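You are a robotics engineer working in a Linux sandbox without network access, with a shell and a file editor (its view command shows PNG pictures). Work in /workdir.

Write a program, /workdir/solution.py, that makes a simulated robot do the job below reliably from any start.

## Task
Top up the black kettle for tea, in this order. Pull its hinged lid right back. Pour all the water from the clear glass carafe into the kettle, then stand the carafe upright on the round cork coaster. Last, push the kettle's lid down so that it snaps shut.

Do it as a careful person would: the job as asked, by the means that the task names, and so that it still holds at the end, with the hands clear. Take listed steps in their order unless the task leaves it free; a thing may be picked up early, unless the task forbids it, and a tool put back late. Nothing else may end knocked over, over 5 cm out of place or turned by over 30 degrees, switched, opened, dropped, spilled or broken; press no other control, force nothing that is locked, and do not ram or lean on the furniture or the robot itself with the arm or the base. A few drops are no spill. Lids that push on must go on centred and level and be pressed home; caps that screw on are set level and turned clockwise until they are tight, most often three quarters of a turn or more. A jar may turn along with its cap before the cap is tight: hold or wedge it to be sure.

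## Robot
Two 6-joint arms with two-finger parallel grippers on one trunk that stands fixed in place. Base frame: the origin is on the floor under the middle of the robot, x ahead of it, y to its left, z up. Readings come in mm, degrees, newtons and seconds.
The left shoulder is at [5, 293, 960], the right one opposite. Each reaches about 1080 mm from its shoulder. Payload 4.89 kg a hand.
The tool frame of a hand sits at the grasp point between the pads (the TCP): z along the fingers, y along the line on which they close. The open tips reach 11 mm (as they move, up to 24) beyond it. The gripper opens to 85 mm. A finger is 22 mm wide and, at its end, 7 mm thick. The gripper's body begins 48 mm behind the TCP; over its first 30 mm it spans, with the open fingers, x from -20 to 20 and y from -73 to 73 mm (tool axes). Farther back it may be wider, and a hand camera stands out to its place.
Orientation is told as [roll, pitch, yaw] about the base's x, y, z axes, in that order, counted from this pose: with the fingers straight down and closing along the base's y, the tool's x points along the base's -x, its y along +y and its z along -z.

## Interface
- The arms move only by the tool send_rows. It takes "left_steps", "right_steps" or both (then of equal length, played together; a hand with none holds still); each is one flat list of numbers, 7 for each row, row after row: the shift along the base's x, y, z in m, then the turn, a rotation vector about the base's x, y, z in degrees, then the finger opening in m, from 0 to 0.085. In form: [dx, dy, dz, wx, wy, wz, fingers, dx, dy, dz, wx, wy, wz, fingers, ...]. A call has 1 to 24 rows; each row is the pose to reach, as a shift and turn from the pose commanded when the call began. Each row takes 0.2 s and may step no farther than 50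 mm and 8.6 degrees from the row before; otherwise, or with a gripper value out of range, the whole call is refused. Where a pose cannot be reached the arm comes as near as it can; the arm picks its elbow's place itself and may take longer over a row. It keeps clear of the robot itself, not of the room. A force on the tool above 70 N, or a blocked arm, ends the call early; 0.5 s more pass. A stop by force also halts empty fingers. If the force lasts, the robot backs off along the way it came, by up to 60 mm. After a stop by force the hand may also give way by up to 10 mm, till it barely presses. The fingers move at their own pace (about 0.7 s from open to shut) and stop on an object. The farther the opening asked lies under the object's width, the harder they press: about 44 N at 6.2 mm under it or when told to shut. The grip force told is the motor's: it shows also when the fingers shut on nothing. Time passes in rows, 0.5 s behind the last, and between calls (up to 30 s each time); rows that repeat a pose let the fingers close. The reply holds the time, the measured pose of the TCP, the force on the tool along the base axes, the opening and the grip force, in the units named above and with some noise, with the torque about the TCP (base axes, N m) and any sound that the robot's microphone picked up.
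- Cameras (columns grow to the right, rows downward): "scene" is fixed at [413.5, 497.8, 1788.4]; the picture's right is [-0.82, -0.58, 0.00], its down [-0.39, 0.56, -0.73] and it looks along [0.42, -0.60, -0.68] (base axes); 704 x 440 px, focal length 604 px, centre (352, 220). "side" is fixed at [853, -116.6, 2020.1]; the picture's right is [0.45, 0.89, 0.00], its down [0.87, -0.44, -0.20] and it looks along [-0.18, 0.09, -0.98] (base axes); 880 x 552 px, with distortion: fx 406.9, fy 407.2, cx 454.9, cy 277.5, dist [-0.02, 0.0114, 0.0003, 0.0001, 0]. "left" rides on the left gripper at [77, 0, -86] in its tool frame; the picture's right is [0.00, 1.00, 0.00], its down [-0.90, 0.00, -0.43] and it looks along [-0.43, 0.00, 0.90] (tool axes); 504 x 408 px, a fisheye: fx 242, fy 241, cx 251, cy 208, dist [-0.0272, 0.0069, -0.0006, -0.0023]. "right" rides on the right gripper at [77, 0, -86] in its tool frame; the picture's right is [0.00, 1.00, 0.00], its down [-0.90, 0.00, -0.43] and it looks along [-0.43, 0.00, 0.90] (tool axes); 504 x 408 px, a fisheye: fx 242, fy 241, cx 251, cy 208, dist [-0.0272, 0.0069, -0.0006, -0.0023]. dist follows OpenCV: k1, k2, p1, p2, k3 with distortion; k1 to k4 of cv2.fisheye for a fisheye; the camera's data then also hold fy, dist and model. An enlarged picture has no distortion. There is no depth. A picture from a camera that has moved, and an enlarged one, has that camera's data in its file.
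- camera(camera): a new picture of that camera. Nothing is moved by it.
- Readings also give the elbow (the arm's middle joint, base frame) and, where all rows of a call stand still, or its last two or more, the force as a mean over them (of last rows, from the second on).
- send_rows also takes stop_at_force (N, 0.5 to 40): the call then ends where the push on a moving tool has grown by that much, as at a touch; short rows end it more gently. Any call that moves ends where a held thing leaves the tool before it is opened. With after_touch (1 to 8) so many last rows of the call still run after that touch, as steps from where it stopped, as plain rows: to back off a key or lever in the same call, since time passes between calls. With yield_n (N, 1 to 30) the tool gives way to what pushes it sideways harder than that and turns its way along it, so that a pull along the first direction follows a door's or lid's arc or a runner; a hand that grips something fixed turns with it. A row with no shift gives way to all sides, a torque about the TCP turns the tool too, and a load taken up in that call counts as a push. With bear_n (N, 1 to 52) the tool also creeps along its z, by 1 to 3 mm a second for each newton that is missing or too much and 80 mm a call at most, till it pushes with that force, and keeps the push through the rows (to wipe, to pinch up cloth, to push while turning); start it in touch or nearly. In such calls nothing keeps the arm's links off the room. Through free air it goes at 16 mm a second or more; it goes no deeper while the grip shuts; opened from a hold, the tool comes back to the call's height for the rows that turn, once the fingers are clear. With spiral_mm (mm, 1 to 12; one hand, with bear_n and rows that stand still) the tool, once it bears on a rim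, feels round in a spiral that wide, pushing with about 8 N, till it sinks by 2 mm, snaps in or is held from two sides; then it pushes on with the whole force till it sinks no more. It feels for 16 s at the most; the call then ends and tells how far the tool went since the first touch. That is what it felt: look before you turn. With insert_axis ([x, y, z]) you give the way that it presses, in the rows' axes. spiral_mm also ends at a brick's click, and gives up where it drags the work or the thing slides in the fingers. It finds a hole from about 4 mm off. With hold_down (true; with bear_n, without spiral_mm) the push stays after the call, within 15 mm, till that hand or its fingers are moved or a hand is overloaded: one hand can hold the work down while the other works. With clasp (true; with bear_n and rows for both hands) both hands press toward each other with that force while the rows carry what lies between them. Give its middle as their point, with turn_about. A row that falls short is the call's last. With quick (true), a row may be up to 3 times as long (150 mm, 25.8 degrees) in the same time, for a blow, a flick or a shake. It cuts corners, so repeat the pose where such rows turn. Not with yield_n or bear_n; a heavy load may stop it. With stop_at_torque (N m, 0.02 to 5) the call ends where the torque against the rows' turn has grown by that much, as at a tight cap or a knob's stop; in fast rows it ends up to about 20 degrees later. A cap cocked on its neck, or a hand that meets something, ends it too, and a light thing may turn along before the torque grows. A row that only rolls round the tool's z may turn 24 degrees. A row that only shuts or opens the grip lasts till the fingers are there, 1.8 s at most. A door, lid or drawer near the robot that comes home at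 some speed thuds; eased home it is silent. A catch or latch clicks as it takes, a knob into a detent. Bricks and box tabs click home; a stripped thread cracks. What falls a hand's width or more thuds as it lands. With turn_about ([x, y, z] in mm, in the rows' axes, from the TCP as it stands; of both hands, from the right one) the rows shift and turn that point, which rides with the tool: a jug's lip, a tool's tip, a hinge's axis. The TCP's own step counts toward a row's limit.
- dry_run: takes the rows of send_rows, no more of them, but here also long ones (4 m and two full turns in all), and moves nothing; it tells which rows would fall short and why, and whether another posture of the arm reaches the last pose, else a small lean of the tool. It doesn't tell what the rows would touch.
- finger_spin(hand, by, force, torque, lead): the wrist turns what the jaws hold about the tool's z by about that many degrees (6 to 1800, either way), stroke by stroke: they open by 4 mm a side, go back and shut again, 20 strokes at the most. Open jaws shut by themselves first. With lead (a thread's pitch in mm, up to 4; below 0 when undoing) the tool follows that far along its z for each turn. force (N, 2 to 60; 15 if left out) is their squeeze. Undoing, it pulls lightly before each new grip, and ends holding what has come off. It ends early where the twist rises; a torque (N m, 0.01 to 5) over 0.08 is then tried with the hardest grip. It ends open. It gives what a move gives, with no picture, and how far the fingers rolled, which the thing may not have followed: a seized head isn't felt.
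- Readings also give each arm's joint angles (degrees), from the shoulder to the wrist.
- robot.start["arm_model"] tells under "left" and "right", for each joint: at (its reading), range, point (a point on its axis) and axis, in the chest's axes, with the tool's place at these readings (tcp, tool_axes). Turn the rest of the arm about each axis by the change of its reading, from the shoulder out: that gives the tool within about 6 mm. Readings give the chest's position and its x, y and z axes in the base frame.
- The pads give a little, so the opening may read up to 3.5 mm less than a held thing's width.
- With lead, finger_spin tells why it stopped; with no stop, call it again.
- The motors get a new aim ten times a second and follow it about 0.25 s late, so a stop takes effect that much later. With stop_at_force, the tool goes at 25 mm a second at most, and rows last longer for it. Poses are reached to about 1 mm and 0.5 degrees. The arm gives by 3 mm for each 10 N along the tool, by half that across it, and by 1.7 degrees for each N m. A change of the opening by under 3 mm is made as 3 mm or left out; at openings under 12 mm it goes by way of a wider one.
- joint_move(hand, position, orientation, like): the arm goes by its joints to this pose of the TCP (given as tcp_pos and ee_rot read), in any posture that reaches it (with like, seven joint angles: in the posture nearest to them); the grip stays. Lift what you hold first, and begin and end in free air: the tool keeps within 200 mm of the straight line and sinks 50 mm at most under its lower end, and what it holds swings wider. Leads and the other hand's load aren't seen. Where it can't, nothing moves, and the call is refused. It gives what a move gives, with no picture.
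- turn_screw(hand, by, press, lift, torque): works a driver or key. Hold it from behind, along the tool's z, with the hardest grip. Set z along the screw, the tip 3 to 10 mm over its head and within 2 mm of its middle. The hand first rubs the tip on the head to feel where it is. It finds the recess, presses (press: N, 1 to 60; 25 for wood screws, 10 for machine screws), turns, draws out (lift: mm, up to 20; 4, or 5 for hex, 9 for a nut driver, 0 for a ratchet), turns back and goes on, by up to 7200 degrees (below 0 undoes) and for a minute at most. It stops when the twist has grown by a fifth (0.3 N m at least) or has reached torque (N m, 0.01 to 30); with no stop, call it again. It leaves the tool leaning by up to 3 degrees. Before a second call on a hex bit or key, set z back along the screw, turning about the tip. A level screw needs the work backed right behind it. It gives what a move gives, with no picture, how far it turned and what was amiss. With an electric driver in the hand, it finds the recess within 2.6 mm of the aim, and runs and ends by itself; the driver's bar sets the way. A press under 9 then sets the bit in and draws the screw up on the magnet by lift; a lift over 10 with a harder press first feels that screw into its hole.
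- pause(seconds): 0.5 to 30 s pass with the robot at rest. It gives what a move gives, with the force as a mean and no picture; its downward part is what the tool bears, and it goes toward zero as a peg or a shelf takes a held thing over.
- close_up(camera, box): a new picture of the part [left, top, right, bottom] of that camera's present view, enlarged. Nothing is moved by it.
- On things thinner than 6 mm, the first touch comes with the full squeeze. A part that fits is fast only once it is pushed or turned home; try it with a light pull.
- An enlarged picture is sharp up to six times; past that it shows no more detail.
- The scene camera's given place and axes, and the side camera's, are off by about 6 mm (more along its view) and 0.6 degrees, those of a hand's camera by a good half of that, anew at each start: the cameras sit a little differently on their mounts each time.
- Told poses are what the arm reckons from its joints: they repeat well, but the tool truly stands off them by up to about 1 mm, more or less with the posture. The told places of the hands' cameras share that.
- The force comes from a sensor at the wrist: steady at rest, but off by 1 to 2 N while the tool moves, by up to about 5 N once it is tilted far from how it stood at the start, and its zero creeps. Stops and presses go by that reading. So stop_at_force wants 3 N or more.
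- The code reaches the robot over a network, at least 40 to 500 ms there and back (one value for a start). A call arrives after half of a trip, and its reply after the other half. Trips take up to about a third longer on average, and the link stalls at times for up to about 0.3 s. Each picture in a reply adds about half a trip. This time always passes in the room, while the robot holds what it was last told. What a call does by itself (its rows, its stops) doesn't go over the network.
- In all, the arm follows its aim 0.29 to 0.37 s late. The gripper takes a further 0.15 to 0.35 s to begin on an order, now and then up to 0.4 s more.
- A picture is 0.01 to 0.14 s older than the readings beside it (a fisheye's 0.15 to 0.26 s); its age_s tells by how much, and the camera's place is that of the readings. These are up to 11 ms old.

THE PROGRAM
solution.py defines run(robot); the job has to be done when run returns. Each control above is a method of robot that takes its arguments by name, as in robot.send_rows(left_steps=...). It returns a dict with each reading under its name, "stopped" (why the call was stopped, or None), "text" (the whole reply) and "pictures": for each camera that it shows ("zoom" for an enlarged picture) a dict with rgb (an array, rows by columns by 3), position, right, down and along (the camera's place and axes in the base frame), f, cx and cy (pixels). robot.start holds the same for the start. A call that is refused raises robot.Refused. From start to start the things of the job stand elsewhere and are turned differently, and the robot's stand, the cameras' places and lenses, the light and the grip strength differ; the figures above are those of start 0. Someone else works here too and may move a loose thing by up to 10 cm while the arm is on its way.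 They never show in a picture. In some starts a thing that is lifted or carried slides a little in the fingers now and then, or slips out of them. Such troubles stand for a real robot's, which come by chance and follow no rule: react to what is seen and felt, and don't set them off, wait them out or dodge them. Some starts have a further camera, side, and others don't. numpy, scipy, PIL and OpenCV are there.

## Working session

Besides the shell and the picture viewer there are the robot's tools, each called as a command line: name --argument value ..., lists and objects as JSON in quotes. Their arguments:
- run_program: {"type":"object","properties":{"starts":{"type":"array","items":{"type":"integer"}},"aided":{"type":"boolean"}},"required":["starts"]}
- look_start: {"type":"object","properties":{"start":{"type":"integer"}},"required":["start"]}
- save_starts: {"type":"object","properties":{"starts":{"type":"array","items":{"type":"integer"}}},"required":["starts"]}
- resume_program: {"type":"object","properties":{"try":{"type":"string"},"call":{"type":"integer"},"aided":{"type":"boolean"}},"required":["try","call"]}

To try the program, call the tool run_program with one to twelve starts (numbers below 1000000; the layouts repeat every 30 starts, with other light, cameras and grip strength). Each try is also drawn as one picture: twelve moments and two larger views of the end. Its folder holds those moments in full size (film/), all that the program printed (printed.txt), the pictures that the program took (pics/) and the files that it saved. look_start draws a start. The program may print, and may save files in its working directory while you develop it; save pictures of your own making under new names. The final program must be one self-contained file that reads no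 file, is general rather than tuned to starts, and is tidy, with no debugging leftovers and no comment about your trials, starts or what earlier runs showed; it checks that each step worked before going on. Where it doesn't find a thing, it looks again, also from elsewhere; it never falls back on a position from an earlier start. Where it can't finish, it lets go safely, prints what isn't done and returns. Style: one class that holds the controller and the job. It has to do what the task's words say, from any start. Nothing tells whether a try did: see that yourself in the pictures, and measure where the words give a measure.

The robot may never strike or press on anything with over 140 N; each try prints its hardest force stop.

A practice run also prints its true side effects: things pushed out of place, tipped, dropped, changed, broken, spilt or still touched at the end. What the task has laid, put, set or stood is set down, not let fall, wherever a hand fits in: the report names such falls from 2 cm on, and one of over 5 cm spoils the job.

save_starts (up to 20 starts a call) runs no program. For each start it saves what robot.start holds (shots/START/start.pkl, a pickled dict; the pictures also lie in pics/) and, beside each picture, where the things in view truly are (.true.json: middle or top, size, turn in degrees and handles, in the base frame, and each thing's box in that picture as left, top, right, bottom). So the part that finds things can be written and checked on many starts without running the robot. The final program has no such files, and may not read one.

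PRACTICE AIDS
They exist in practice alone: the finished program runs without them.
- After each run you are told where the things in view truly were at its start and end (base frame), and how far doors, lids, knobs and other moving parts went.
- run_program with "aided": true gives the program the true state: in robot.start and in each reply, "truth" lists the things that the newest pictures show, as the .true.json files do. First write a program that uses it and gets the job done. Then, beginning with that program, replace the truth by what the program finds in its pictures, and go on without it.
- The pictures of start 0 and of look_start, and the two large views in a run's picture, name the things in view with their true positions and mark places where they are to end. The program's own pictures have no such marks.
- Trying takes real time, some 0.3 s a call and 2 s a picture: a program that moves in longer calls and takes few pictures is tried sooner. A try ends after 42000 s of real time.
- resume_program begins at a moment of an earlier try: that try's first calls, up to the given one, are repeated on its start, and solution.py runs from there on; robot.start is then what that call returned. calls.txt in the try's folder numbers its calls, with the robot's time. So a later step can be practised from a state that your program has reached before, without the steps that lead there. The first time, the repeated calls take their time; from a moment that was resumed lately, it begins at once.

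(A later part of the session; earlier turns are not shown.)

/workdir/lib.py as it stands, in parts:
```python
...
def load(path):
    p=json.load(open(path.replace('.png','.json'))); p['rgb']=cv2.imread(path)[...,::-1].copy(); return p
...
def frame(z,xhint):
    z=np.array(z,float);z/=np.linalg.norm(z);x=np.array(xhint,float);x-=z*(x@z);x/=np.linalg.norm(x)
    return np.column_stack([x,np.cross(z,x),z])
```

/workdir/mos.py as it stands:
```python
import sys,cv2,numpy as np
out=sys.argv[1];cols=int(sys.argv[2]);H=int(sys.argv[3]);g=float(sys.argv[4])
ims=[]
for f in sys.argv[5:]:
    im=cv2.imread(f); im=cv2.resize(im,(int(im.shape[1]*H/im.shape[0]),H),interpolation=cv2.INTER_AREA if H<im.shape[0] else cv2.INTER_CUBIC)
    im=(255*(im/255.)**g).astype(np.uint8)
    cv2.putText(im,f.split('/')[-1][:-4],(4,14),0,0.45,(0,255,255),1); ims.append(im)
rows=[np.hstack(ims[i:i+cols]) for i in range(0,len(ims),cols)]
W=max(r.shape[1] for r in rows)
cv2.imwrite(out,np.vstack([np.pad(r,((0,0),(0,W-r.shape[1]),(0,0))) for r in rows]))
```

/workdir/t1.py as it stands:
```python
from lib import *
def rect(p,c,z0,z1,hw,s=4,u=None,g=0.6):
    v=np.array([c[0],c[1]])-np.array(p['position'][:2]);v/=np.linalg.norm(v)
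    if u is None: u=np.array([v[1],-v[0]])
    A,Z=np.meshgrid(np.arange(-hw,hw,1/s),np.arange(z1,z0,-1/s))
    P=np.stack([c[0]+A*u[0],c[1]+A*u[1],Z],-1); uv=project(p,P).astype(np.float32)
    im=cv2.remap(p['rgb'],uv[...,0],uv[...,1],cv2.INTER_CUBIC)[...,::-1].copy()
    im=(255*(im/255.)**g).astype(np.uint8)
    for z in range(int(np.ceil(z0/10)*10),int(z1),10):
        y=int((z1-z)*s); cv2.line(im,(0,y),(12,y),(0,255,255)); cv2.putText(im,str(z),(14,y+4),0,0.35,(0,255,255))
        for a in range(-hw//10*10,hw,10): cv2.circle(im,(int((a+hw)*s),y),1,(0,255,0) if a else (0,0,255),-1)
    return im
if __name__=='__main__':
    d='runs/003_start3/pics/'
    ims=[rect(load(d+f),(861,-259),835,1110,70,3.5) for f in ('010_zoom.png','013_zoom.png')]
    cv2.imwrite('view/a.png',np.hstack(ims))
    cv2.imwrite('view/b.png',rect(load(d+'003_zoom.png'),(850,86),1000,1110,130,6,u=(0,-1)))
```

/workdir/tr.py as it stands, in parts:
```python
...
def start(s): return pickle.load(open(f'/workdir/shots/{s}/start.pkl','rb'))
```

View /workdir/view/a.png

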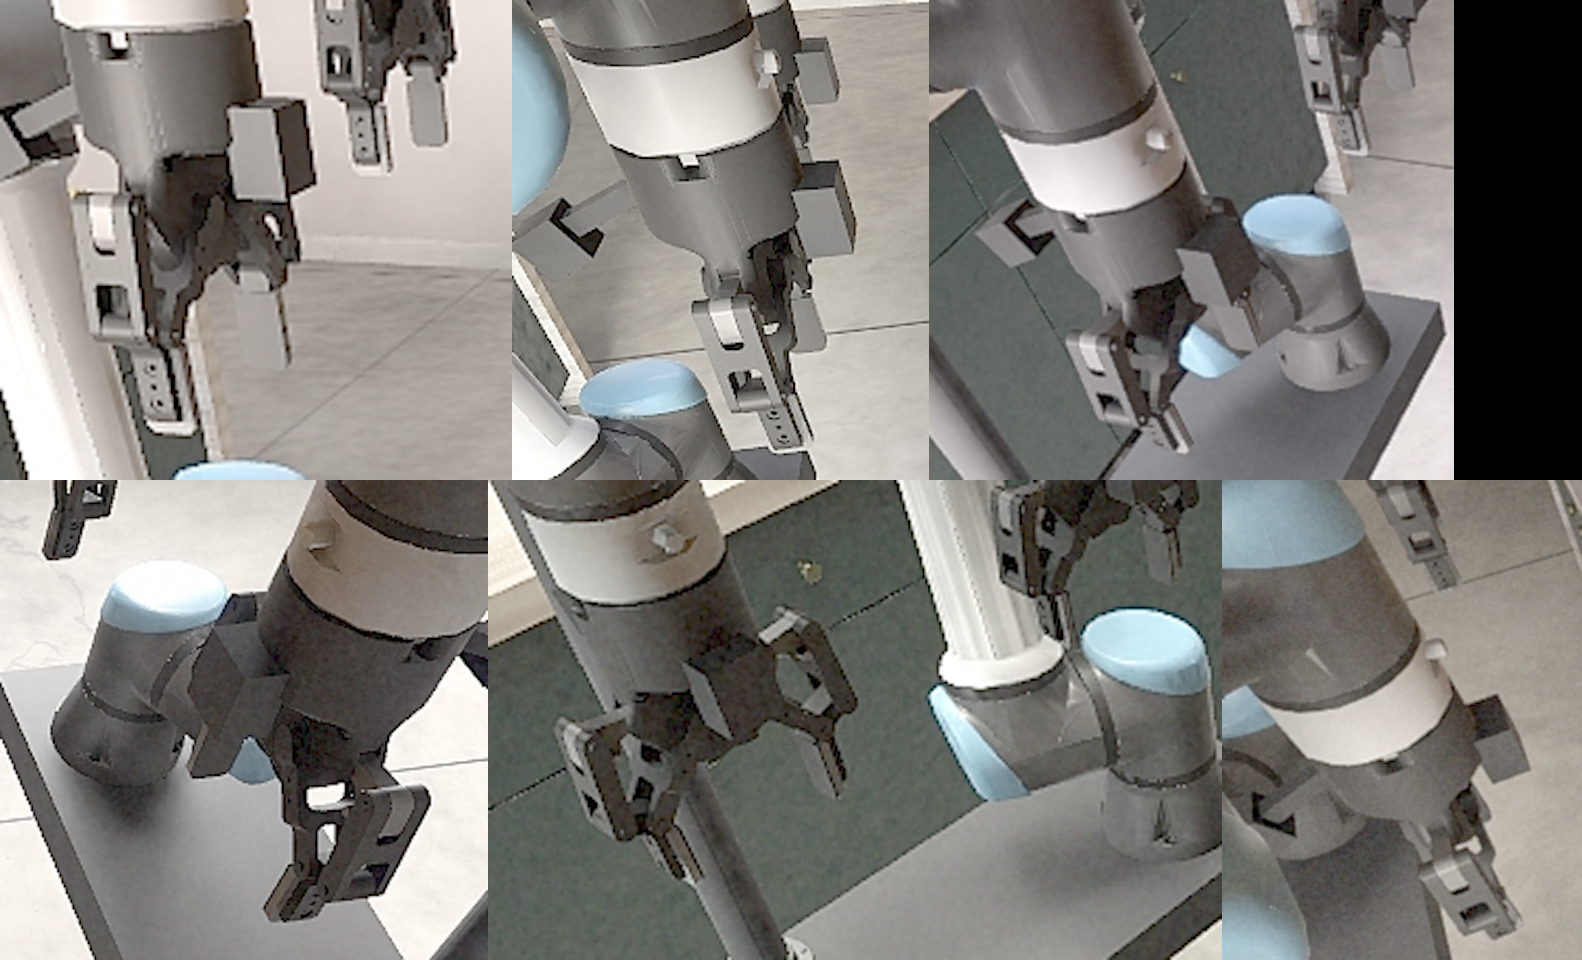

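```bash
cd /workdir && cat > t3.py <<'E'
from lib import *
def span(p,R,side=-1):
    z=R[:,2];W=p-242*z-np.array([60,420*side,960])
    phi=np.arctan2(W[1],W[0])+side*np.arcsin(134/np.hypot(*W[:2]))
    n=np.array([-np.sin(phi),np.cos(phi),0]);e=np.array([np.cos(phi),np.sin(phi),0])
    u=np.cross(z,n);s=np.linalg.norm(u);u/=s
    w=W-100*u
    return np.hypot(w@e,w[2]),np.degrees(np.arcsin(s)),w[2]+960
def hv(a): a=np.radians(a); return np.array([np.cos(a),np.sin(a),0])
Z=np.array([0,0,1.])
def pour_pose(K,dang,th,beta,gam,back=20,up=15,side=0):
    d=hv(dang); l=np.cross(Z,d); t=np.radians(th)
    Rt=Rot.from_rotvec(l*t).as_matrix()
    lip=np.array([K[0],K[1],1057+up])-back*d+side*l
    neck=lip+Rt@(-36*d-54*Z)
    h=hv(dang+90+gam); b=np.radians(beta)
    R=Rt@frame(h*np.cos(b)-Z*np.sin(b),-Z)
    return neck,R
if __name__=='__main__':
  for K in ((950,188),(950,138),(900,188),(850,88)):
    print(K)
    for beta in (0,15,30):
      for dang in (0,-15,-30,-45,-60,-75):
        print(' beta',beta,'d',dang,[ [int(span(*pour_pose(K,dang,th,beta,g))[0]) for th in (60,90,120)] for g in (-30,-15,0,15,30)])
E
python3 t3.py | head -40
```

```text
(950, 188)
 beta 0 d 0 [[783, 839, 918], [804, 829, 870], [874, 885, 910], [992, 957, 932], [1043, 986, 931]]
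 beta 0 d -15 [[774, 817, 871], [788, 812, 852], [833, 842, 863], [910, 890, 875], [986, 935, 890]]
 beta 0 d -30 [[782, 810, 847], [784, 801, 831], [812, 819, 833], [867, 856, 847], [937, 906, 876]]
 beta 0 d -45 [[808, 817, 834], [799, 805, 819], [814, 817, 823], [853, 851, 846], [911, 902, 887]]
 beta 0 d -60 [[848, 838, 833], [833, 826, 823], [838, 837, 835], [864, 870, 868], [909, 920, 921]]
 beta 0 d -75 [[898, 872, 845], [882, 864, 844], [882, 877, 867], [897, 911, 912], [929, 959, 974]]
 beta 15 d 0 [[824, 898, 995], [828, 874, 964], [840, 946, 1065], [1041, 1052, 1028], [1080, 1058, 1010]]
 beta 15 d -15 [[805, 854, 903], [809, 843, 897], [844, 895, 947], [949, 966, 953], [1044, 1004, 959]]
 beta 15 d -30 [[802, 835, 871], [800, 830, 875], [827, 857, 888], [887, 905, 903], [971, 955, 926]]
 beta 15 d -45 [[814, 829, 853], [803, 820, 848], [817, 837, 856], [858, 874, 879], [921, 925, 916]]
 beta 15 d -60 [[840, 835, 839], [822, 824, 834], [825, 836, 848], [851, 869, 879], [899, 919, 928]]
 beta 15 d -75 [[877, 854, 837], [855, 844, 839], [851, 856, 861], [866, 887, 903], [899, 933, 960]]
 beta 30 d 0 [[888, 983, 1089], [895, 985, 1093], [933, 1039, 1110], [1019, 1091, 1096], [1088, 1110, 1081]]
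 beta 30 d -15 [[852, 910, 1004], [846, 882, 1087], [852, 956, 1062], [888, 1063, 1039], [1068, 1074, 1034]]
 beta 30 d -30 [[837, 869, 898], [829, 862, 961], [843, 910, 973], [894, 976, 977], [1020, 1020, 991]]
 beta 30 d -45 [[836, 853, 894], [824, 850, 905], [834, 875, 915], [871, 919, 933], [939, 969, 963]]
 beta 30 d -60 [[847, 847, 869], [830, 841, 871], [831, 856, 884], [855, 890, 912], [902, 937, 953]]
 beta 30 d -75 [[870, 850, 852], [848, 844, 856], [842, 855, 877], [855, 884, 913], [887, 928, 961]]
(950, 138)
 beta 0 d 0 [[758, 818, 904], [779, 804, 848], [854, 866, 891], [981, 944, 917], [1023, 968, 912]]
 beta 0 d -15 [[747, 792, 849], [762, 787, 827], [811, 820, 842], [892, 871, 854], [968, 915, 867]]
 beta 0 d -30 [[752, 783, 823], [755, 774, 806], [786, 793, 808], [844, 832, 822], [916, 881, 849]]
 beta 0 d -45 [[775, 788, 808], [768, 776, 792], [784, 788, 795], [825, 822, 817], [886, 873, 856]]
 beta 0 d -60 [[814, 807, 805], [800, 795, 794], [806, 805, 804], [833, 838, 836], [880, 889, 887]]
 beta 0 d -75 [[864, 840, 815], [847, 830, 813], [847, 843, 833], [863, 876, 877], [897, 925, 938]]
 beta 15 d 0 [[801, 882, 985], [806, 862, 964], [824, 959, 1053], [1008, 1033, 1014], [1055, 1038, 991]]
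 beta 15 d -15 [[780, 832, 889], [783, 817, 866], [818, 875, 934], [940, 953, 936], [1026, 986, 938]]
 beta 15 d -30 [[774, 810, 846], [773, 804, 852], [801, 835, 868], [866, 885, 881], [955, 934, 902]]
 beta 15 d -45 [[784, 802, 828], [774, 793, 824], [790, 811, 832], [833, 850, 853], [900, 901, 888]]
 beta 15 d -60 [[808, 806, 813], [791, 795, 808], [795, 807, 820], [823, 841, 850], [873, 891, 897]]
 beta 15 d -75 [[844, 823, 809], [822, 813, 810], [819, 824, 830], [835, 855, 870], [870, 902, 926]]
 beta 30 d 0 [[869, 969, 1074], [880, 974, 1073], [923, 1021, 1086], [1003, 1067, 1076], [1067, 1087, 1060]]
 beta 30 d -15 [[830, 895, 996], [824, 870, 1048], [831, 968, 1047], [908, 1044, 1022], [1039, 1053, 1014]]
 beta 30 d -30 [[811, 846, 870], [803, 835, 948], [816, 889, 959], [868, 963, 959], [1015, 1002, 970]]
 beta 30 d -45 [[808, 828, 869], [796, 825, 884], [807, 852, 895], [847, 898, 911], [920, 948, 939]]
 beta 30 d -60 [[818, 820, 845], [800, 814, 847], [803, 830, 860], [829, 865, 886], [878, 913, 925]]
 beta 30 d -75 [[839, 822, 826], [817, 815, 830], [812, 827, 849], [826, 856, 883], [860, 900, 931]]
(900, 188)
 beta 0 d 0 [[740, 796, 874], [761, 786, 826], [828, 839, 864], [943, 909, 885], [997, 940, 885]]
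```

```bash
cd /workdir && cat > ctl.py <<'E'
import numpy as np
from scipy.spatial.transform import Rotation as Rot
R0=np.diag([-1.,1,-1]); Z=np.array([0,0,1.])
def rot_of(rpy): return Rot.from_euler('xyz',rpy,degrees=True).as_matrix()@R0
def frame(z,xhint=(0,0,-1)):
    z=np.array(z,float);z/=np.linalg.norm(z);x=np.array(xhint,float);x-=z*(x@z);x/=np.linalg.norm(x)
    return np.column_stack([x,np.cross(z,x),z])
def hv(a): a=np.radians(a); return np.array([np.cos(a),np.sin(a),0])
def aim(head,pitch): return frame(hv(head)*np.cos(np.radians(pitch))-Z*np.sin(np.radians(pitch)),-hv(head)*np.sin(np.radians(pitch))-Z*np.cos(np.radians(pitch)))
def rotv(axis,deg): return Rot.from_rotvec(np.asarray(axis,float)*deg,degrees=True).as_matrix()
class C:
    def __init__(s,r): s.r=r; s.st=r.start; s.w={h:85 for h in ('left','right')}
    def pose(s,h): return np.array(s.st[h+'_tcp_pos']),rot_of(s.st[h+'_ee_rot'])
    def log(s,h,tag=''):
        st=s.st
        extra=[k+':'+str(v) for k,v in st.items() if not k.startswith(('left','right','chest')) and k not in ('text','t','truth','pictures','stopped')]
        lid=[t.get('now') for t in st.get('truth',[]) if t['name']=='kettle lid']
        print(tag,st['t'],h[0],st['stopped'] or '',st[h+'_tcp_pos'],'F',st.get(h+'_mean force',st[h+'_contact_force']),'M',st[h+'_moment'],'w',st[h+'_gripper_width'],st[h+'_finger_force'],lid,*extra)
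    def path(s,h,poses,w=None,tag='',**k):
        if w is not None: s.w[h]=w
        while poses:
            part,poses=poses[:24],poses[24:]
            p0,Ra=s.pose(h); rows=[]
            for p,R in part: rows+=[*((p-p0)/1000),*Rot.from_matrix(R@Ra.T).as_rotvec(degrees=True),s.w[h]/1000]
            s.st=s.r.send_rows(**{h+'_steps':[float(v) for v in rows]},**k); s.log(h,tag)
            if s.st['stopped']: return False
        return True
    def go(s,h,p,R=None,w=None,step=45,turn=8,**k):
        p0,Ra=s.pose(h); R=Ra if R is None else R; p=np.array(p,float); rv=Rot.from_matrix(R@Ra.T).as_rotvec(degrees=True)
        n=int(max(np.linalg.norm(p-p0)/step,np.linalg.norm(rv)/turn))+1
        return s.path(h,[(p0+(p-p0)*i/n,rotv(rv,i/n)@Ra) for i in range(1,n+1)],w,**k)
    def grip(s,h,w,n=3): return s.path(h,[s.pose(h)]*n,w,tag='grip')
    def wait(s,h,t=.5): s.st=s.r.pause(seconds=t); s.log(h,'wait')
    def zoom(s,cam,P,rad):
        import lib
E
cat > job.py <<'E'
def run(robot):
    c=C(robot)
    T={t['name']:t for t in robot.start['truth']}
    knob=np.array(T['kettle lid']['handles'][0]); piv=np.array(T['kettle lid']['pivot'])
    c.go('right',[450,-60,1250],aim(0,0),w=53)
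    c.go('left',[350,100,1330],aim(-90,0))
    robot.camera(camera='left'); robot.close_up(camera='left',box=[100,20,400,320])
    c.go('right',[450,-60,1250],rotv([1,0,0],-45)@aim(0,0),w=53)
    c.go('right',[450,-60,1250],rotv([1,0,0],-90)@aim(0,0),w=53)
    robot.close_up(camera='left',box=[100,20,400,320])
    c.go('right',[450,-250,1250],aim(0,30),w=53)
    R=aim(-40,25)
    p=knob+R[:,2]*(-12)-R[:,0]*4
    c.go('left',p-R[:,2]*100+Z*30,R,w=45)
    robot.close_up(camera='left',box=[150,100,350,300])
    c.go('left',p-R[:,2]*40,R)
    c.go('left',p,R,step=15)
    c.wait('left')
    robot.close_up(camera='left',box=[170,160,330,320])
    c.grip('left',10)
    c.wait('left')
    robot.close_up(camera='left',box=[170,160,330,320])
    p,R=c.pose('left')
    def at(a): Q=rotv([1,0,0],a); return piv+Q@(p-piv),Q@R
    prev=0
    for a in (1,2,3,4,6,8,12,20,30,45,60,70,78,81,83,85):
        n=int(np.ceil((a-prev)/4))
        c.path('left',[at(prev+(a-prev)*i/n) for i in range(1,n+1)],tag=str(a)); prev=a
        if a in (4,12,45,85): robot.camera(camera='scene')
    c.path('left',[at(82)])
    c.grip('left',45)
    p,R=c.pose('left')
    c.go('left',p-R[:,2]*60)
    robot.camera(camera='scene')
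    c.wait('left',2)
    c.go('left',knob+[-250,60,100],aim(-15,20),w=85)
    robot.close_up(camera='left',box=[150,60,350,260])
    c.go('left',knob+[-120,150,150],aim(-55,35),w=85)
    robot.close_up(camera='left',box=[150,40,350,240])
E
cat ctl.py job.py > solution.py
```

```text
(no output)
```

run_program --starts '[13]' --aided true

```text
start 13: the program ran to its end; ended at 57 s after 46 calls; force stops 0; side effects: none; picture: runs/004_start13/film.png
truly, at the start (base frame, mm): kettle lid middle [951.0, 185.0, 1060.0], turned to -0.0 degrees (shut 0.0, open 82.0); carafe middle [918.0, -71.0, 970.0], turned -118.0 degrees; kettle middle [950.0, 157.0, 959.0], turned -90.0 degrees; coaster middle [749.0, -154.0, 848.0], turned 48.0 degrees
truly, at the end (base frame, mm): kettle lid middle [951.0, 134.0, 1117.0], turned to 82.0 degrees (shut 0.0, open 82.0); carafe middle [918.0, -71.0, 970.0], turned -118.0 degrees; kettle middle [951.0, 156.0, 959.0], turned -91.0 degrees; coaster middle [749.0, -154.0, 848.0], turned 48.0 degrees; tall glass middle [1150.0, 360.0, 1285.0], turned 0.0 degrees; tall glass middle [1150.0, 460.0, 1285.0], turned 0.0 degrees; espresso cup middle [1150.0, 220.0, 1238.0], turned -160.0 degrees; lid middle [1110.0, 530.0, 1112.0], turned -90.0 degrees; tall glass middle [1150.0, 560.0, 1285.0], turned 0.0 degrees; kettle switch middle [854.0, 133.0, 883.0], turned to 0.0 degrees (shut 0.0, open 14.0); kettle base middle [950.0, 188.0, 856.0], turned -90.0 degrees; sunflower oil bottle middle [1110.0, 530.0, 981.0], turned -90.0 degrees; kitchen scale tare button middle [644.0, 515.0, 864.0], slid to -0.0 (shut 0.0, open 2.0); kitchen scale middle [730.0, 570.0, 854.0], turned -90.0 degrees
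truly, parts that move: kettle lid turns from 0 (shut) to 82 (open) degrees: -0 at the start, -0 to 82 on the way, 82 at the end; kettle switch turns from 0 (shut) to 14 (open) degrees: 0 at the start, 0 to 0 on the way, 0 at the end; top sink counter drawer slides from 0 (shut) to 485 (open) mm: 0 at the start, 0 to 0 on the way, 0 at the end; kitchen scale tare button slides from 0 (shut) to 2 (open) mm: -0 at the start, -0 to -0 on the way, -0 at the end
.2, 0.6] M [-0.08, -0.08, 0.09] w 45.2 0.0 [-0.0]
 21.3 l  [943.0, 207.5, 1091.0] F [-2.1, 2.4, 0.4] M [-0.13, -0.11, 0.11] w 45.2 0.2 [-0.0]
wait 22.4 l  [942.8, 207.4, 1091.1] F [-2.09, 2.21, 0.18] M [-0.13, -0.12, 0.12] w 45.2 0.1 [-0.0]
grip 24.5 l  [942.6, 207.4, 1091.2] F [-2.78, 1.99, -0.01] M [-0.12, -0.12, -0.23] w 23.6 35.4 [0.0]
wait 25.6 l  [942.6, 207.4, 1091.2] F [-3.23, 1.69, -0.1] M [-0.11, -0.17, -0.06] w 23.6 35.7 [-0.0]
1 26.7 l  [942.7, 207.3, 1091.4] F [-2.2, 2.1, -2.0] M [-0.4, 0.02, 0.09] w 23.6 36.5 [0.1]
2 27.6 l  [943.5, 205.8, 1092.5] F [-2.1, 1.0, -9.7] M [-0.29, 0.17, -0.03] w 23.6 35.7 [0.2]
3 28.8 l  [942.6, 205.0, 1099.0] F [0.4, -0.9, -4.1] M [0.16, -0.2, 0.02] w 23.6 36.2 [5.5]
4 29.7 l  [942.8, 205.0, 1097.7] F [1.9, -0.9, -1.8] M [-0.04, -0.28, 0.14] w 23.6 35.4 [4.4]
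6 30.8 l  [942.4, 204.1, 1100.5] F [2.6, -0.3, 0.0] M [-0.34, -0.15, 0.17] w 23.6 36.0 [6.2]
8 31.7 l  [942.5, 202.1, 1102.9] F [2.1, 1.0, 1.0] M [-0.33, 0.0, 0.19] w 23.2 35.9 [8.2]
12 32.7 l  [942.5, 199.6, 1107.8] F [2.4, 0.5, 3.1] M [-0.36, 0.08, 0.22] w 23.2 35.8 [11.9]
20 34.1 l  [942.8, 192.8, 1116.7] F [1.7, 2.0, 2.3] M [-0.31, -0.01, 0.02] w 23.2 36.1 [19.4]
30 35.5 l  [942.4, 181.7, 1127.3] F [0.4, 5.3, 0.4] M [0.01, -0.14, 0.0] w 23.2 35.6 [29.4]
45 37.2 l  [942.3, 161.8, 1139.3] F [-0.7, 5.0, 0.2] M [0.17, -0.28, 0.06] w 23.2 35.9 [44.7]
60 39.3 l  [942.7, 139.0, 1146.0] F [1.6, 4.6, -0.4] M [0.15, -0.28, -0.06] w 23.2 35.8 [60.5]
70 40.6 l  [942.9, 124.5, 1146.7] F [2.4, 4.2, 1.1] M [0.06, -0.03, -0.32] w 23.2 35.7 [70.1]
78 41.8 l  [941.9, 111.8, 1145.7] F [2.9, 2.1, 3.3] M [-0.04, 0.24, -0.17] w 23.2 35.5 [78.0]
81 42.7 l  [942.6, 107.7, 1144.8] F [2.1, 2.5, 1.8] M [-0.09, 0.48, -0.22] w 23.2 35.8 [80.9]
83 43.8 l  [942.6, 105.0, 1144.0] F [0.4, 3.6, 2.2] M [-0.41, 0.33, -0.19] w 23.2 36.3 [82.0]
85 44.8 l  [942.5, 102.0, 1143.9] F [-1.0, 3.8, 1.4] M [-0.43, 0.29, -0.09] w 23.2 35.8 [82.0]
 46.0 l  [942.7, 107.1, 1144.4] F [-0.3, 4.7, 1.8] M [0.02, 0.32, -0.32] w 23.2 36.3 [80.7]
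grip 48.0 l  [942.5, 106.0, 1144.6] F [-0.18, 2.27, 1.51] M [-0.19, 0.1, -0.1] w 45.2 0.0 [82.0]
 49.1 l  [900.6, 85.4, 1182.0] F [-0.3, 1.8, 1.0] M [-0.23, 0.09, -0.13] w 45.2 0.1 [82.0]
wait 51.9 l  [900.5, 85.4, 1182.5] F [-0.01, 1.89, 1.46] M [-0.25, 0.15, -0.15] w 45.2 0.0 [82.0]
 55.2 l  [699.5, 261.5, 1182.6] F [-1.0, 2.6, 0.5] M [-0.11, 0.03, -0.15] w 85.1 0.0 [82.0]
 57.3 l  [830.4, 351.0, 1233.6] F [-1.5, 2.1, -1.4] M [-0.32, -0.23, 0.13] w 85.1 0.1 [82.0]
```

```bash
cd /workdir && ls runs/004_start13/pics/*.png && head -12 runs/004_start13/printed.txt | cut -c1-200; python3 mos.py view/a.png 3 504 0.6 $(ls runs/004_start13/pics/*zoom.png)
```

```text
runs/004_start13/pics/000_left.png
runs/004_start13/pics/000_right.png
runs/004_start13/pics/000_scene.png
runs/004_start13/pics/000_side.png
runs/004_start13/pics/004_left.png
runs/004_start13/pics/005_zoom.png
runs/004_start13/pics/008_zoom.png
runs/004_start13/pics/012_zoom.png
runs/004_start13/pics/017_zoom.png
runs/004_start13/pics/021_zoom.png
runs/004_start13/pics/026_scene.png
runs/004_start13/pics/030_scene.png
runs/004_start13/pics/034_scene.png
runs/004_start13/pics/042_scene.png
runs/004_start13/pics/046_scene.png
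runs/004_start13/pics/050_zoom.png
runs/004_start13/pics/052_zoom.png
 3.5 r  [450.4, -59.8, 1249.9] F [-0.3, -2.2, -0.2] M [0.01, -0.07, 0.26] w 53.3 0.1 [-0.0]
 7.4 l  [349.9, 99.6, 1330.6] F [-2.0, 2.2, -0.8] M [-0.15, -0.05, 0.38] w 85.1 0.0 [-0.0]
 9.7 r  [449.9, -60.1, 1250.3] F [0.1, -2.0, -0.9] M [-0.01, -0.16, 0.2] w 53.3 0.1 [-0.0]
 11.6 r  [449.3, -60.2, 1249.8] F [-0.2, -1.9, -0.3] M [0.01, -0.07, 0.23] w 53.3 0.1 [-0.0]
 14.9 r  [450.3, -249.6, 1250.1] F [0.0, -2.2, 0.0] M [0.17, 0.0, 0.24] w 53.3 0.1 [-0.0]
 18.7 l  [873.0, 265.8, 1163.2] F [-2.0, 2.4, 0.1] M [-0.13, -0.14, 0.09] w 45.2 0.0 [-0.0]
 19.9 l  [915.7, 229.5, 1109.3] F [-2.1, 2.2, 0.6] M [-0.08, -0.08, 0.09] w 45.2 0.0 [-0.0]
 21.3 l  [943.0, 207.5, 1091.0] F [-2.1, 2.4, 0.4] M [-0.13, -0.11, 0.11] w 45.2 0.2 [-0.0]
wait 22.4 l  [942.8, 207.4, 1091.1] F [-2.09, 2.21, 0.18] M [-0.13, -0.12, 0.12] w 45.2 0.1 [-0.0]
grip 24.5 l  [942.6, 207.4, 1091.2] F [-2.78, 1.99, -0.01] M [-0.12, -0.12, -0.23] w 23.6 35.4 [0.0]
wait 25.6 l  [942.6, 207.4, 1091.2] F [-3.23, 1.69, -0.1] M [-0.11, -0.17, -0.06] w 23.6 35.7 [-0.0]
1 26.7 l  [942.7, 207.3, 1091.4] F [-2.2, 2.1, -2.0] M [-0.4, 0.02, 0.09] w 23.6 36.5 [0.1]
```

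View /workdir/view/a.png

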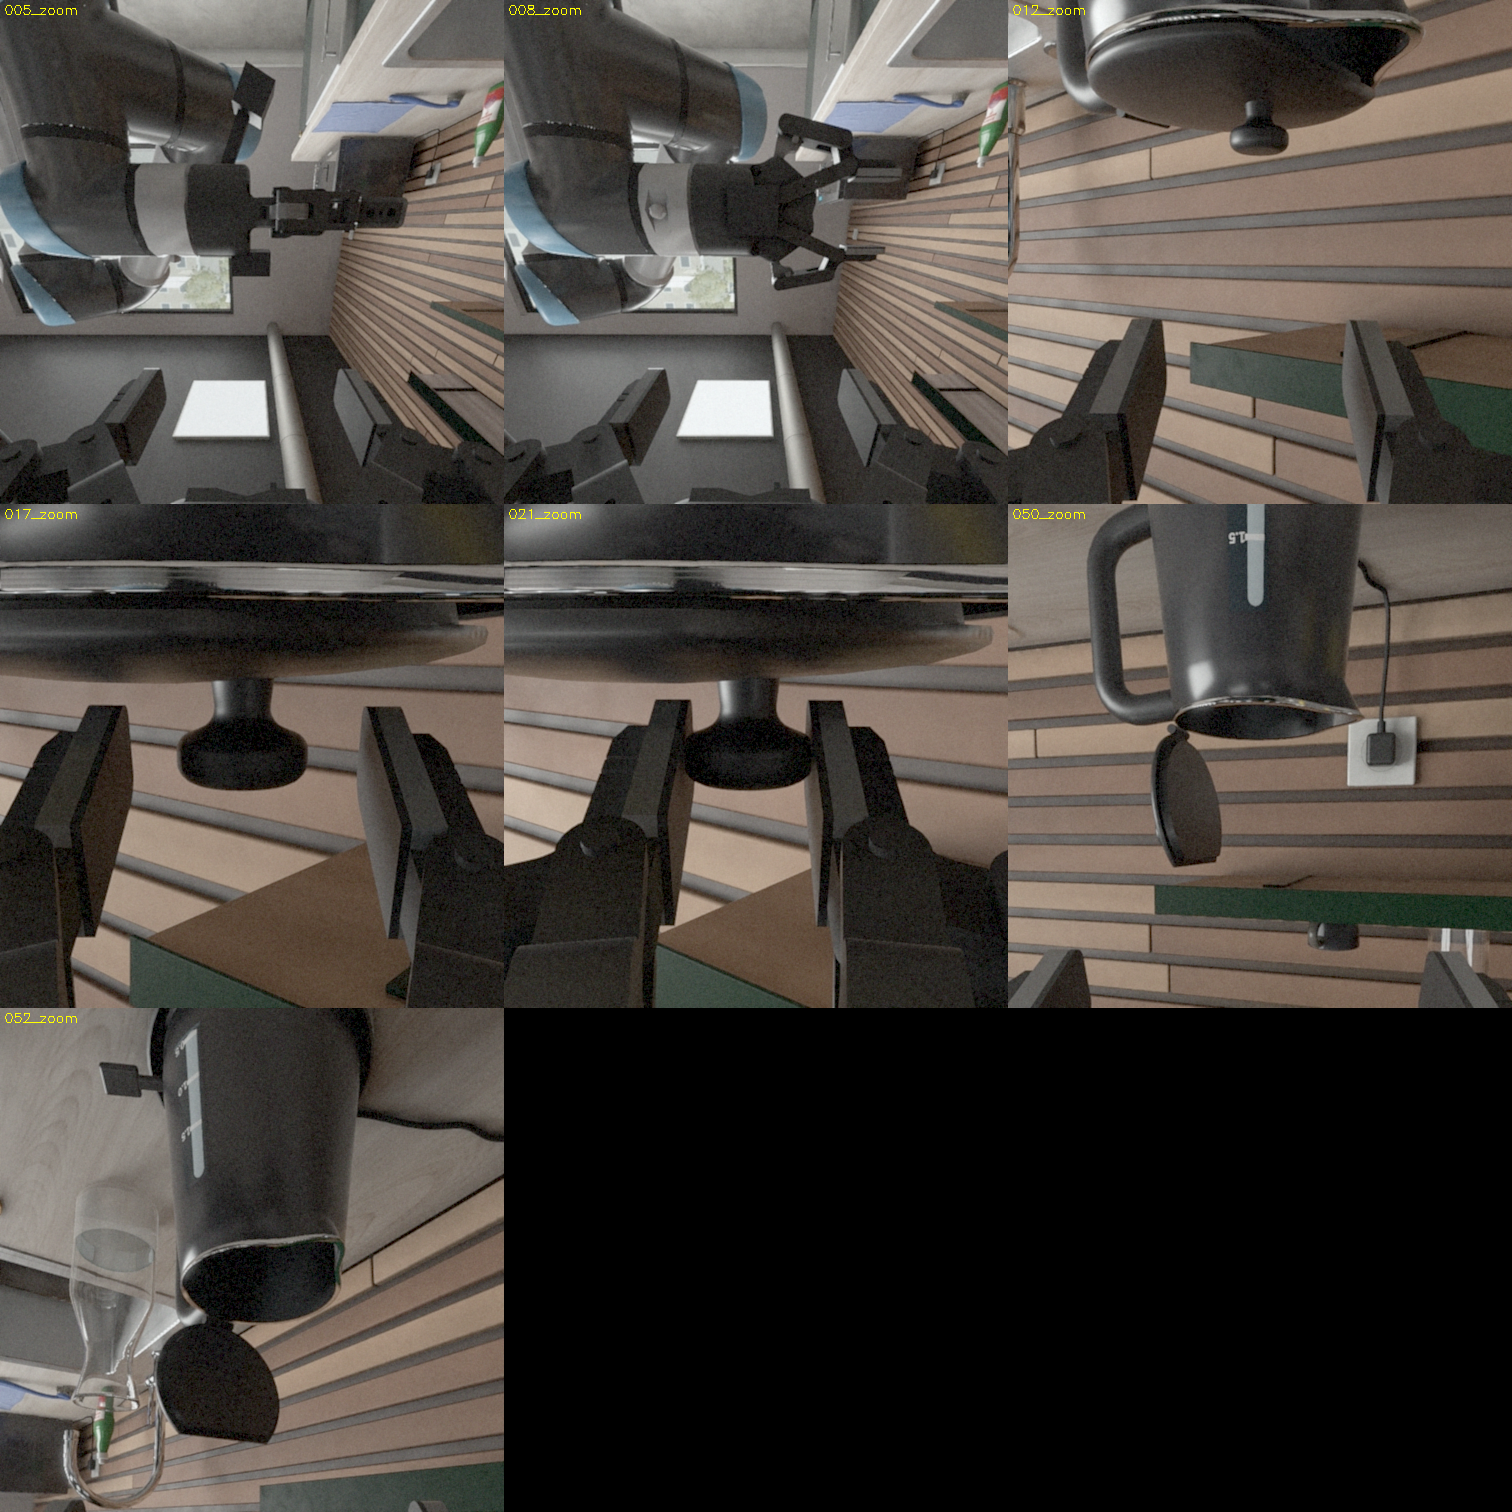

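```bash
cd /workdir && cat > t4.py <<'E'
from lib import *
from t1 import rect
d='runs/004_start13/pics/'
ims=[rect(load(d+f),(350,-60),1130,1340,150,3,u=(1,0),g=0.45) for f in ('005_zoom.png','008_zoom.png')]
cv2.imwrite('view/a.png',np.hstack(ims))
E
python3 t4.py
```

```text
(no output)
```

View /workdir/view/a.png

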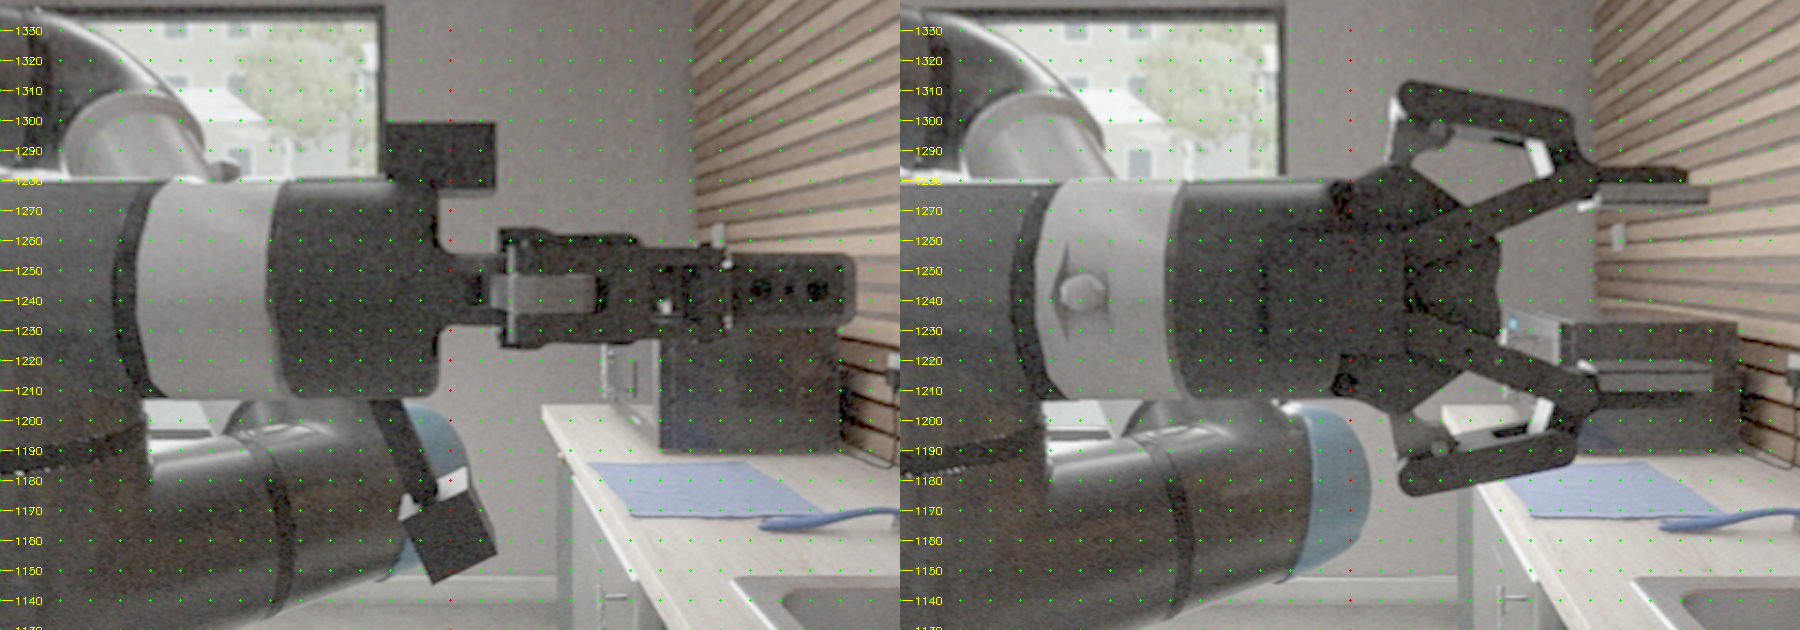

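```bash
cd /workdir && cat > t5.py <<'E'
from lib import *
from t3 import span,hv,Z
from scipy.spatial import cKDTree
def rev(prof,step=4):
    P=[]
    for (h0,r0),(h1,r1) in zip(prof,prof[1:]):
        for t in np.linspace(0,1,int(np.hypot(h1-h0,r1-r0)/step)+2):
            r=r0+(r1-r0)*t;a=np.linspace(0,2*np.pi,int(6.3*r/step)+3,endpoint=False)
            P.append(np.c_[r*np.cos(a),r*np.sin(a),np.full(len(a),h0+(h1-h0)*t)])
    return np.vstack(P)
def box(lo,hi,step=6):
    g=np.meshgrid(*[np.linspace(a,b,int(abs(b-a)/step)+2) for a,b in zip(lo,hi)]);P=np.stack([x.ravel() for x in g],1)
    return P[(np.isclose(P,lo)|np.isclose(P,hi)).any(1)]
body=np.vstack([rev([(845,88),(867,88),(867,78),(1057,61)]),box((-10,61,1035),(10,83,1057)),box((-10,-135,900),(10,-60,1055)),box((-115,-72,875),(-65,-35,895))])
lid=rev([(-6,0),(-6,54),(0,59),(6,45),(10,0)]);lid=lid[lid[:,1]<38];lid=np.vstack([lid,rev([(10,5),(19,11),(28,11)])+[0,13,0]])+[0,62,0]
lid=lid@Rot.from_euler('x',82,degrees=True).as_matrix().T+[0,-62,1060]
tb,tl=cKDTree(body),cKDTree(lid)
G=[box((-56,-15,-122),(-33,15,-85)),box((70,-22,-117),(98,22,-85)),rev([(-104,37),(-290,39)],8),box((-20,-35,-104),(20,35,-48))]
for s in (-1,1):
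    G+=[box((-11,s*27,-20),(11,s*39,20)),box((-18,s*30,-45),(18,s*60,-24)),box((-19,s*40,-87),(19,s*70,-45))]
G=np.vstack(G)
CAR=rev([(0,48.5),(112,48.5),(188,26.5),(205,26.5),(250,36)],7)-[0,0,196]
def pose(K,dang,th,gam,off,up,out=5):
    d=hv(dang); l=np.cross(Z,d); Rt=Rot.from_rotvec(l*np.radians(th)).as_matrix()
    lip=np.array([K[0]+off[0],K[1]+off[1],1057+up])
    neck=lip+Rt@(-36*d-54*Z)
    R=Rt@frame(hv(dang+90+gam),-Z)
    return neck-out*R[:,2],R,neck,Rt
def ev(K,*a):
    p,R,neck,Rt=pose(K,*a);k=np.array([K[0],K[1],0])
    g=G@R.T+p-k;c=CAR@Rt.T+neck-k
    return span(p,R)[0],min(tb.query(g,distance_upper_bound=60)[0].min(),60),min(tl.query(g,distance_upper_bound=60)[0].min(),60),min(tb.query(c,distance_upper_bound=60)[0].min(),60),min(tl.query(c,distance_upper_bound=60)[0].min(),60)
if __name__=='__main__':
  K=(950,188)
  for th in (60,75,90,102,114):
    res=[]
    for dang in range(-70,-19,5):
      for gam in range(-40,6,5):
        for r in (20,28):
          for oa in (135,157,180,202,225):
            off=r*hv(oa)[:2]
            p,R,_,_=pose(K,dang,th,gam,off,18)
            if span(p,R)[0]>815: continue
            e=ev(K,dang,th,gam,off,18)
            res.append((min(815-e[0]+6,*e[1:]),dang,gam,r,oa,np.round(e)))
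    res.sort(key=lambda x:-x[0]);print(th)
    for r in res[:4]+[x for x in res if x[3]==20][:3]:print('  ',r)
E
time python3 t5.py
```

```text
60
   (np.float64(4.829330419166997), -45, -40, 28, 157, array([812.,   5.,  60.,   7.,  46.]))
   (np.float64(4.673549093581608), -25, -40, 28, 180, array([772.,   5.,  42.,   7.,  25.]))
   (np.float64(4.664216721540458), -30, -40, 28, 180, array([777.,   5.,  46.,   6.,  28.]))
   (np.float64(4.56283030810679), -40, -40, 28, 157, array([802.,   5.,  58.,   7.,  44.]))
   (np.float64(1.902402918262031), -25, -30, 20, 135, array([781.,   2.,  22.,   4.,  38.]))
   (np.float64(1.8269812525243156), -30, -30, 20, 135, array([784.,   2.,  28.,   5.,  41.]))
   (np.float64(1.754356306076359), -35, -25, 20, 180, array([772.,   2.,  35.,   4.,  29.]))
75
   (np.float64(10.474162023104617), -20, -40, 28, 180, array([792.,  10.,  27.,  16.,  18.]))
   (np.float64(10.470004627130871), -25, -40, 28, 180, array([792.,  10.,  30.,  16.,  20.]))
   (np.float64(10.380438161803735), -35, -40, 28, 157, array([806.,  10.,  35.,  16.,  35.]))
   (np.float64(10.254686170285575), -30, -40, 28, 180, array([794.,  10.,  33.,  16.,  22.]))
   (np.float64(4.309401335395282), -40, -40, 20, 157, array([814.,   4.,  33.,  16.,  35.]))
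   (np.float64(4.1786087257242235), -35, -40, 20, 157, array([809.,   4.,  28.,  16.,  32.]))
   (np.float64(4.036940470598334), -25, -40, 20, 180, array([798.,   4.,  23.,  16.,  20.]))
90
   (np.float64(17.076809496852768), -30, -35, 28, 180, array([803.,  17.,  22.,  25.,  17.]))
   (np.float64(16.73420311034728), -35, -35, 28, 180, array([802.,  17.,  24.,  25.,  19.]))
   (np.float64(16.55425093912677), -35, -30, 28, 157, array([801.,  17.,  19.,  25.,  30.]))
   (np.float64(16.4039093946839), -40, -30, 28, 157, array([801.,  16.,  23.,  25.,  32.]))
   (np.float64(13.275802382345377), -40, -35, 20, 202, array([806.,  14.,  23.,  28.,  13.]))
   (np.float64(13.090556249767491), -35, -30, 20, 157, array([805.,  13.,  14.,  26.,  26.]))
   (np.float64(13.037880595533055), -40, -30, 20, 157, array([805.,  13.,  17.,  26.,  28.]))
102
   (np.float64(22.876301715362604), -50, -15, 28, 157, array([796.,  23.,  24.,  30.,  28.]))
   (np.float64(22.848915704578342), -50, -20, 28, 157, array([798.,  23.,  23.,  30.,  28.]))
   (np.float64(22.695741762653395), -50, -10, 28, 157, array([796.,  23.,  25.,  30.,  28.]))
   (np.float64(21.890395202718537), -55, -15, 28, 157, array([799.,  23.,  29.,  30.,  30.]))
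   (np.float64(19.226575349243774), -55, -20, 20, 180, array([799.,  22.,  25.,  33.,  19.]))
   (np.float64(19.226575349243774), -55, -15, 20, 180, array([797.,  20.,  26.,  33.,  19.]))
   (np.float64(18.994377775868656), -60, -15, 20, 180, array([802.,  20.,  29.,  33.,  21.]))
114
   (np.float64(20.863907591605653), -55, -15, 28, 157, array([800.,  31.,  22.,  31.,  22.]))
   (np.float64(20.694350199417823), -50, -10, 28, 157, array([799.,  27.,  21.,  32.,  21.]))
   (np.float64(20.36789577070988), -55, -10, 28, 157, array([801.,  28.,  24.,  31.,  22.]))
   (np.float64(20.165661963550882), -50, -15, 28, 157, array([799.,  31.,  20.,  32.,  21.]))
   (np.float64(17.626169600655295), -50, -10, 20, 157, array([803.,  22.,  18.,  36.,  18.]))
   (np.float64(17.360839933555386), -50, -15, 20, 157, array([803.,  25.,  17.,  36.,  18.]))
   (np.float64(16.864086977927172), -45, -10, 20, 157, array([804.,  21.,  17.,  37.,  17.]))
real	0m22.227s
user	0m22.370s
sys	0m0.048s
```

```bash
cd /workdir && cat > t6.py <<'E'
from t5 import *
S=np.array([ # tilt, d, gamma, offset r, offset angle, up
 (0,-15,-35,130,165,110),
 (30,-25,-32,75,160,75),
 (60,-35,-30,32,160,42),
 (75,-40,-27,25,160,31),
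 (90,-45,-22,24,160,21),
 (105,-50,-16,24,160,17),
 (118,-52,-13,24,160,17)],float)
for K in ((950,188),(850,88),(850,188),(950,88)):
  print(K)
  for th in (0,15,30,45,60,68,75,82,90,97,105,112,118):
    d,g,r,oa,up=[np.interp(th,S[:,0],S[:,i]) for i in range(1,6)]
    p,R,neck,Rt=pose(K,d,th,g,r*hv(oa)[:2],up)
    print(th,np.round(ev(K,d,th,g,r*hv(oa)[:2],up)),np.round(span(p,R)[1:]),'bottom',np.round((CAR@Rt.T+neck)[:,2].min()), np.round(p))
# volume against tilt
h=np.arange(5,250,1.);r=np.interp(h,[0,112,188,205,250],[48.5,48.5,26.5,26.5,36])-2.5
print('cap',(np.pi*r*r).sum()/1000)
for th in range(50,112,5):
    t=np.radians(th);low=h*np.cos(t)-r*np.sin(t)
    crest=np.maximum.accumulate(low[::-1])[::-1]
    s=np.clip((h*np.cos(t)-crest)/np.sin(t)/r,-1,1)
    print(th,int((r*r*(np.arccos(s)-s*np.sqrt(1-s*s))).sum()/1000),end='; ')
E
python3 t6.py
```

```text
(950, 188)
0 [721.  60.  60.  44.  60.] [  82. 1013.] bottom 917.0 [ 786.  228. 1113.]
15 [728.  60.  60.  60.  60.] [  85. 1043.] bottom 905.0 [ 803.  232. 1107.]
30 [743.  45.  60.  58.  60.] [  86. 1072.] bottom 909.0 [ 823.  235. 1105.]
45 [759.  32.  60.  45.  49.] [  85. 1100.] bottom 930.0 [ 841.  235. 1105.]
60 [779.  17.  53.  31.  38.] [  82. 1120.] bottom 963.0 [ 863.  233. 1105.]
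68 [785.  16.  44.  30.  36.] [  79. 1126.] bottom 988.0 [ 870.  234. 1108.]
75 [790.  15.  36.  29.  34.] [  77. 1128.] bottom 1011.0 [ 876.  233. 1111.]
82 [793.  15.  31.  29.  33.] [  75. 1123.] bottom 1036.0 [ 880.  233. 1114.]
90 [795.  16.  25.  28.  30.] [  73. 1114.] bottom 1066.0 [ 886.  231. 1116.]
97 [796.  19.  22.  31.  28.] [  73. 1105.] bottom 1076.0 [ 891.  229. 1120.]
105 [798.  23.  20.  32.  24.] [  73. 1092.] bottom 1074.0 [ 896.  226. 1124.]
112 [799.  26.  20.  33.  20.] [  72. 1087.] bottom 1074.0 [ 901.  221. 1129.]
118 [801.  28.  21.  33.  16.] [  72. 1082.] bottom 1074.0 [ 905.  217. 1132.]
(850, 88)
0 [577.  60.  60.  44.  60.] [  79. 1013.] bottom 917.0 [ 686.  128. 1113.]
15 [585.  60.  60.  60.  60.] [  82. 1043.] bottom 905.0 [ 703.  132. 1107.]
30 [602.  45.  60.  58.  60.] [  83. 1072.] bottom 909.0 [ 723.  135. 1105.]
45 [619.  32.  60.  45.  49.] [  82. 1100.] bottom 930.0 [ 741.  135. 1105.]
60 [640.  17.  53.  31.  38.] [  79. 1120.] bottom 963.0 [ 763.  133. 1105.]
68 [646.  16.  44.  30.  36.] [  76. 1126.] bottom 988.0 [ 770.  134. 1108.]
75 [652.  15.  36.  29.  34.] [  74. 1128.] bottom 1011.0 [ 776.  133. 1111.]
82 [654.  15.  31.  29.  33.] [  72. 1123.] bottom 1036.0 [ 780.  133. 1114.]
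90 [655.  16.  25.  28.  30.] [  70. 1115.] bottom 1066.0 [ 786.  131. 1116.]
97 [657.  19.  22.  31.  28.] [  69. 1105.] bottom 1076.0 [ 791.  129. 1120.]
105 [658.  23.  20.  32.  24.] [  69. 1093.] bottom 1074.0 [ 796.  126. 1124.]
112 [660.  26.  20.  33.  20.] [  68. 1088.] bottom 1074.0 [ 801.  121. 1129.]
118 [661.  28.  21.  33.  16.] [  68. 1083.] bottom 1074.0 [ 805.  117. 1132.]
(850, 188)
0 [649.  60.  60.  44.  60.] [  86. 1013.] bottom 917.0 [ 686.  228. 1113.]
15 [657.  60.  60.  60.  60.] [  89. 1043.] bottom 905.0 [ 703.  232. 1107.]
30 [672.  45.  60.  58.  60.] [  90. 1072.] bottom 909.0 [ 723.  235. 1105.]
45 [687.  32.  60.  45.  49.] [  88. 1100.] bottom 930.0 [ 741.  235. 1105.]
60 [705.  17.  53.  31.  38.] [  85. 1120.] bottom 963.0 [ 763.  233. 1105.]
68 [711.  16.  44.  30.  36.] [  83. 1126.] bottom 988.0 [ 770.  234. 1108.]
75 [715.  15.  36.  29.  34.] [  81. 1128.] bottom 1011.0 [ 776.  233. 1111.]
82 [716.  15.  31.  29.  33.] [  79. 1123.] bottom 1036.0 [ 780.  233. 1114.]
90 [717.  16.  25.  28.  30.] [  77. 1114.] bottom 1066.0 [ 786.  231. 1116.]
97 [718.  19.  22.  31.  28.] [  76. 1105.] bottom 1076.0 [ 791.  229. 1120.]
105 [719.  23.  20.  32.  24.] [  76. 1092.] bottom 1074.0 [ 796.  226. 1124.]
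112 [720.  26.  20.  33.  20.] [  75. 1087.] bottom 1074.0 [ 801.  221. 1129.]
118 [721.  28.  21.  33.  16.] [  75. 1082.] bottom 1074.0 [ 805.  217. 1132.]
(950, 88)
0 [656.  60.  60.  44.  60.] [  74. 1013.] bottom 917.0 [ 786.  128. 1113.]
15 [663.  60.  60.  60.  60.] [  78. 1043.] bottom 905.0 [ 803.  132. 1107.]
30 [680.  45.  60.  58.  60.] [  79. 1072.] bottom 909.0 [ 823.  135. 1105.]
45 [698.  32.  60.  45.  49.] [  78. 1100.] bottom 930.0 [ 841.  135. 1105.]
60 [720.  17.  53.  31.  38.] [  76. 1121.] bottom 963.0 [ 863.  133. 1105.]
68 [727.  16.  44.  30.  36.] [  73. 1126.] bottom 988.0 [ 870.  134. 1108.]
75 [733.  15.  36.  29.  34.] [  71. 1128.] bottom 1011.0 [ 876.  133. 1111.]
82 [736.  15.  31.  29.  33.] [  69. 1124.] bottom 1036.0 [ 880.  133. 1114.]
90 [738.  16.  25.  28.  30.] [  67. 1115.] bottom 1066.0 [ 886.  131. 1116.]
97 [740.  19.  22.  31.  28.] [  66. 1106.] bottom 1076.0 [ 891.  129. 1120.]
105 [742.  23.  20.  32.  24.] [  66. 1093.] bottom 1074.0 [ 896.  126. 1124.]
112 [745.  26.  20.  33.  20.] [  66. 1088.] bottom 1074.0 [ 901.  121. 1129.]
118 [747.  28.  21.  33.  16.] [  65. 1083.] bottom 1074.0 [ 905.  117. 1132.]
cap 1163.6501725938642
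50 1061; 55 1043; 60 1009; 65 944; 70 833; 75 649; 80 458; 85 305; 90 166; 95 67; 100 15; 105 0; 110 0; 
```

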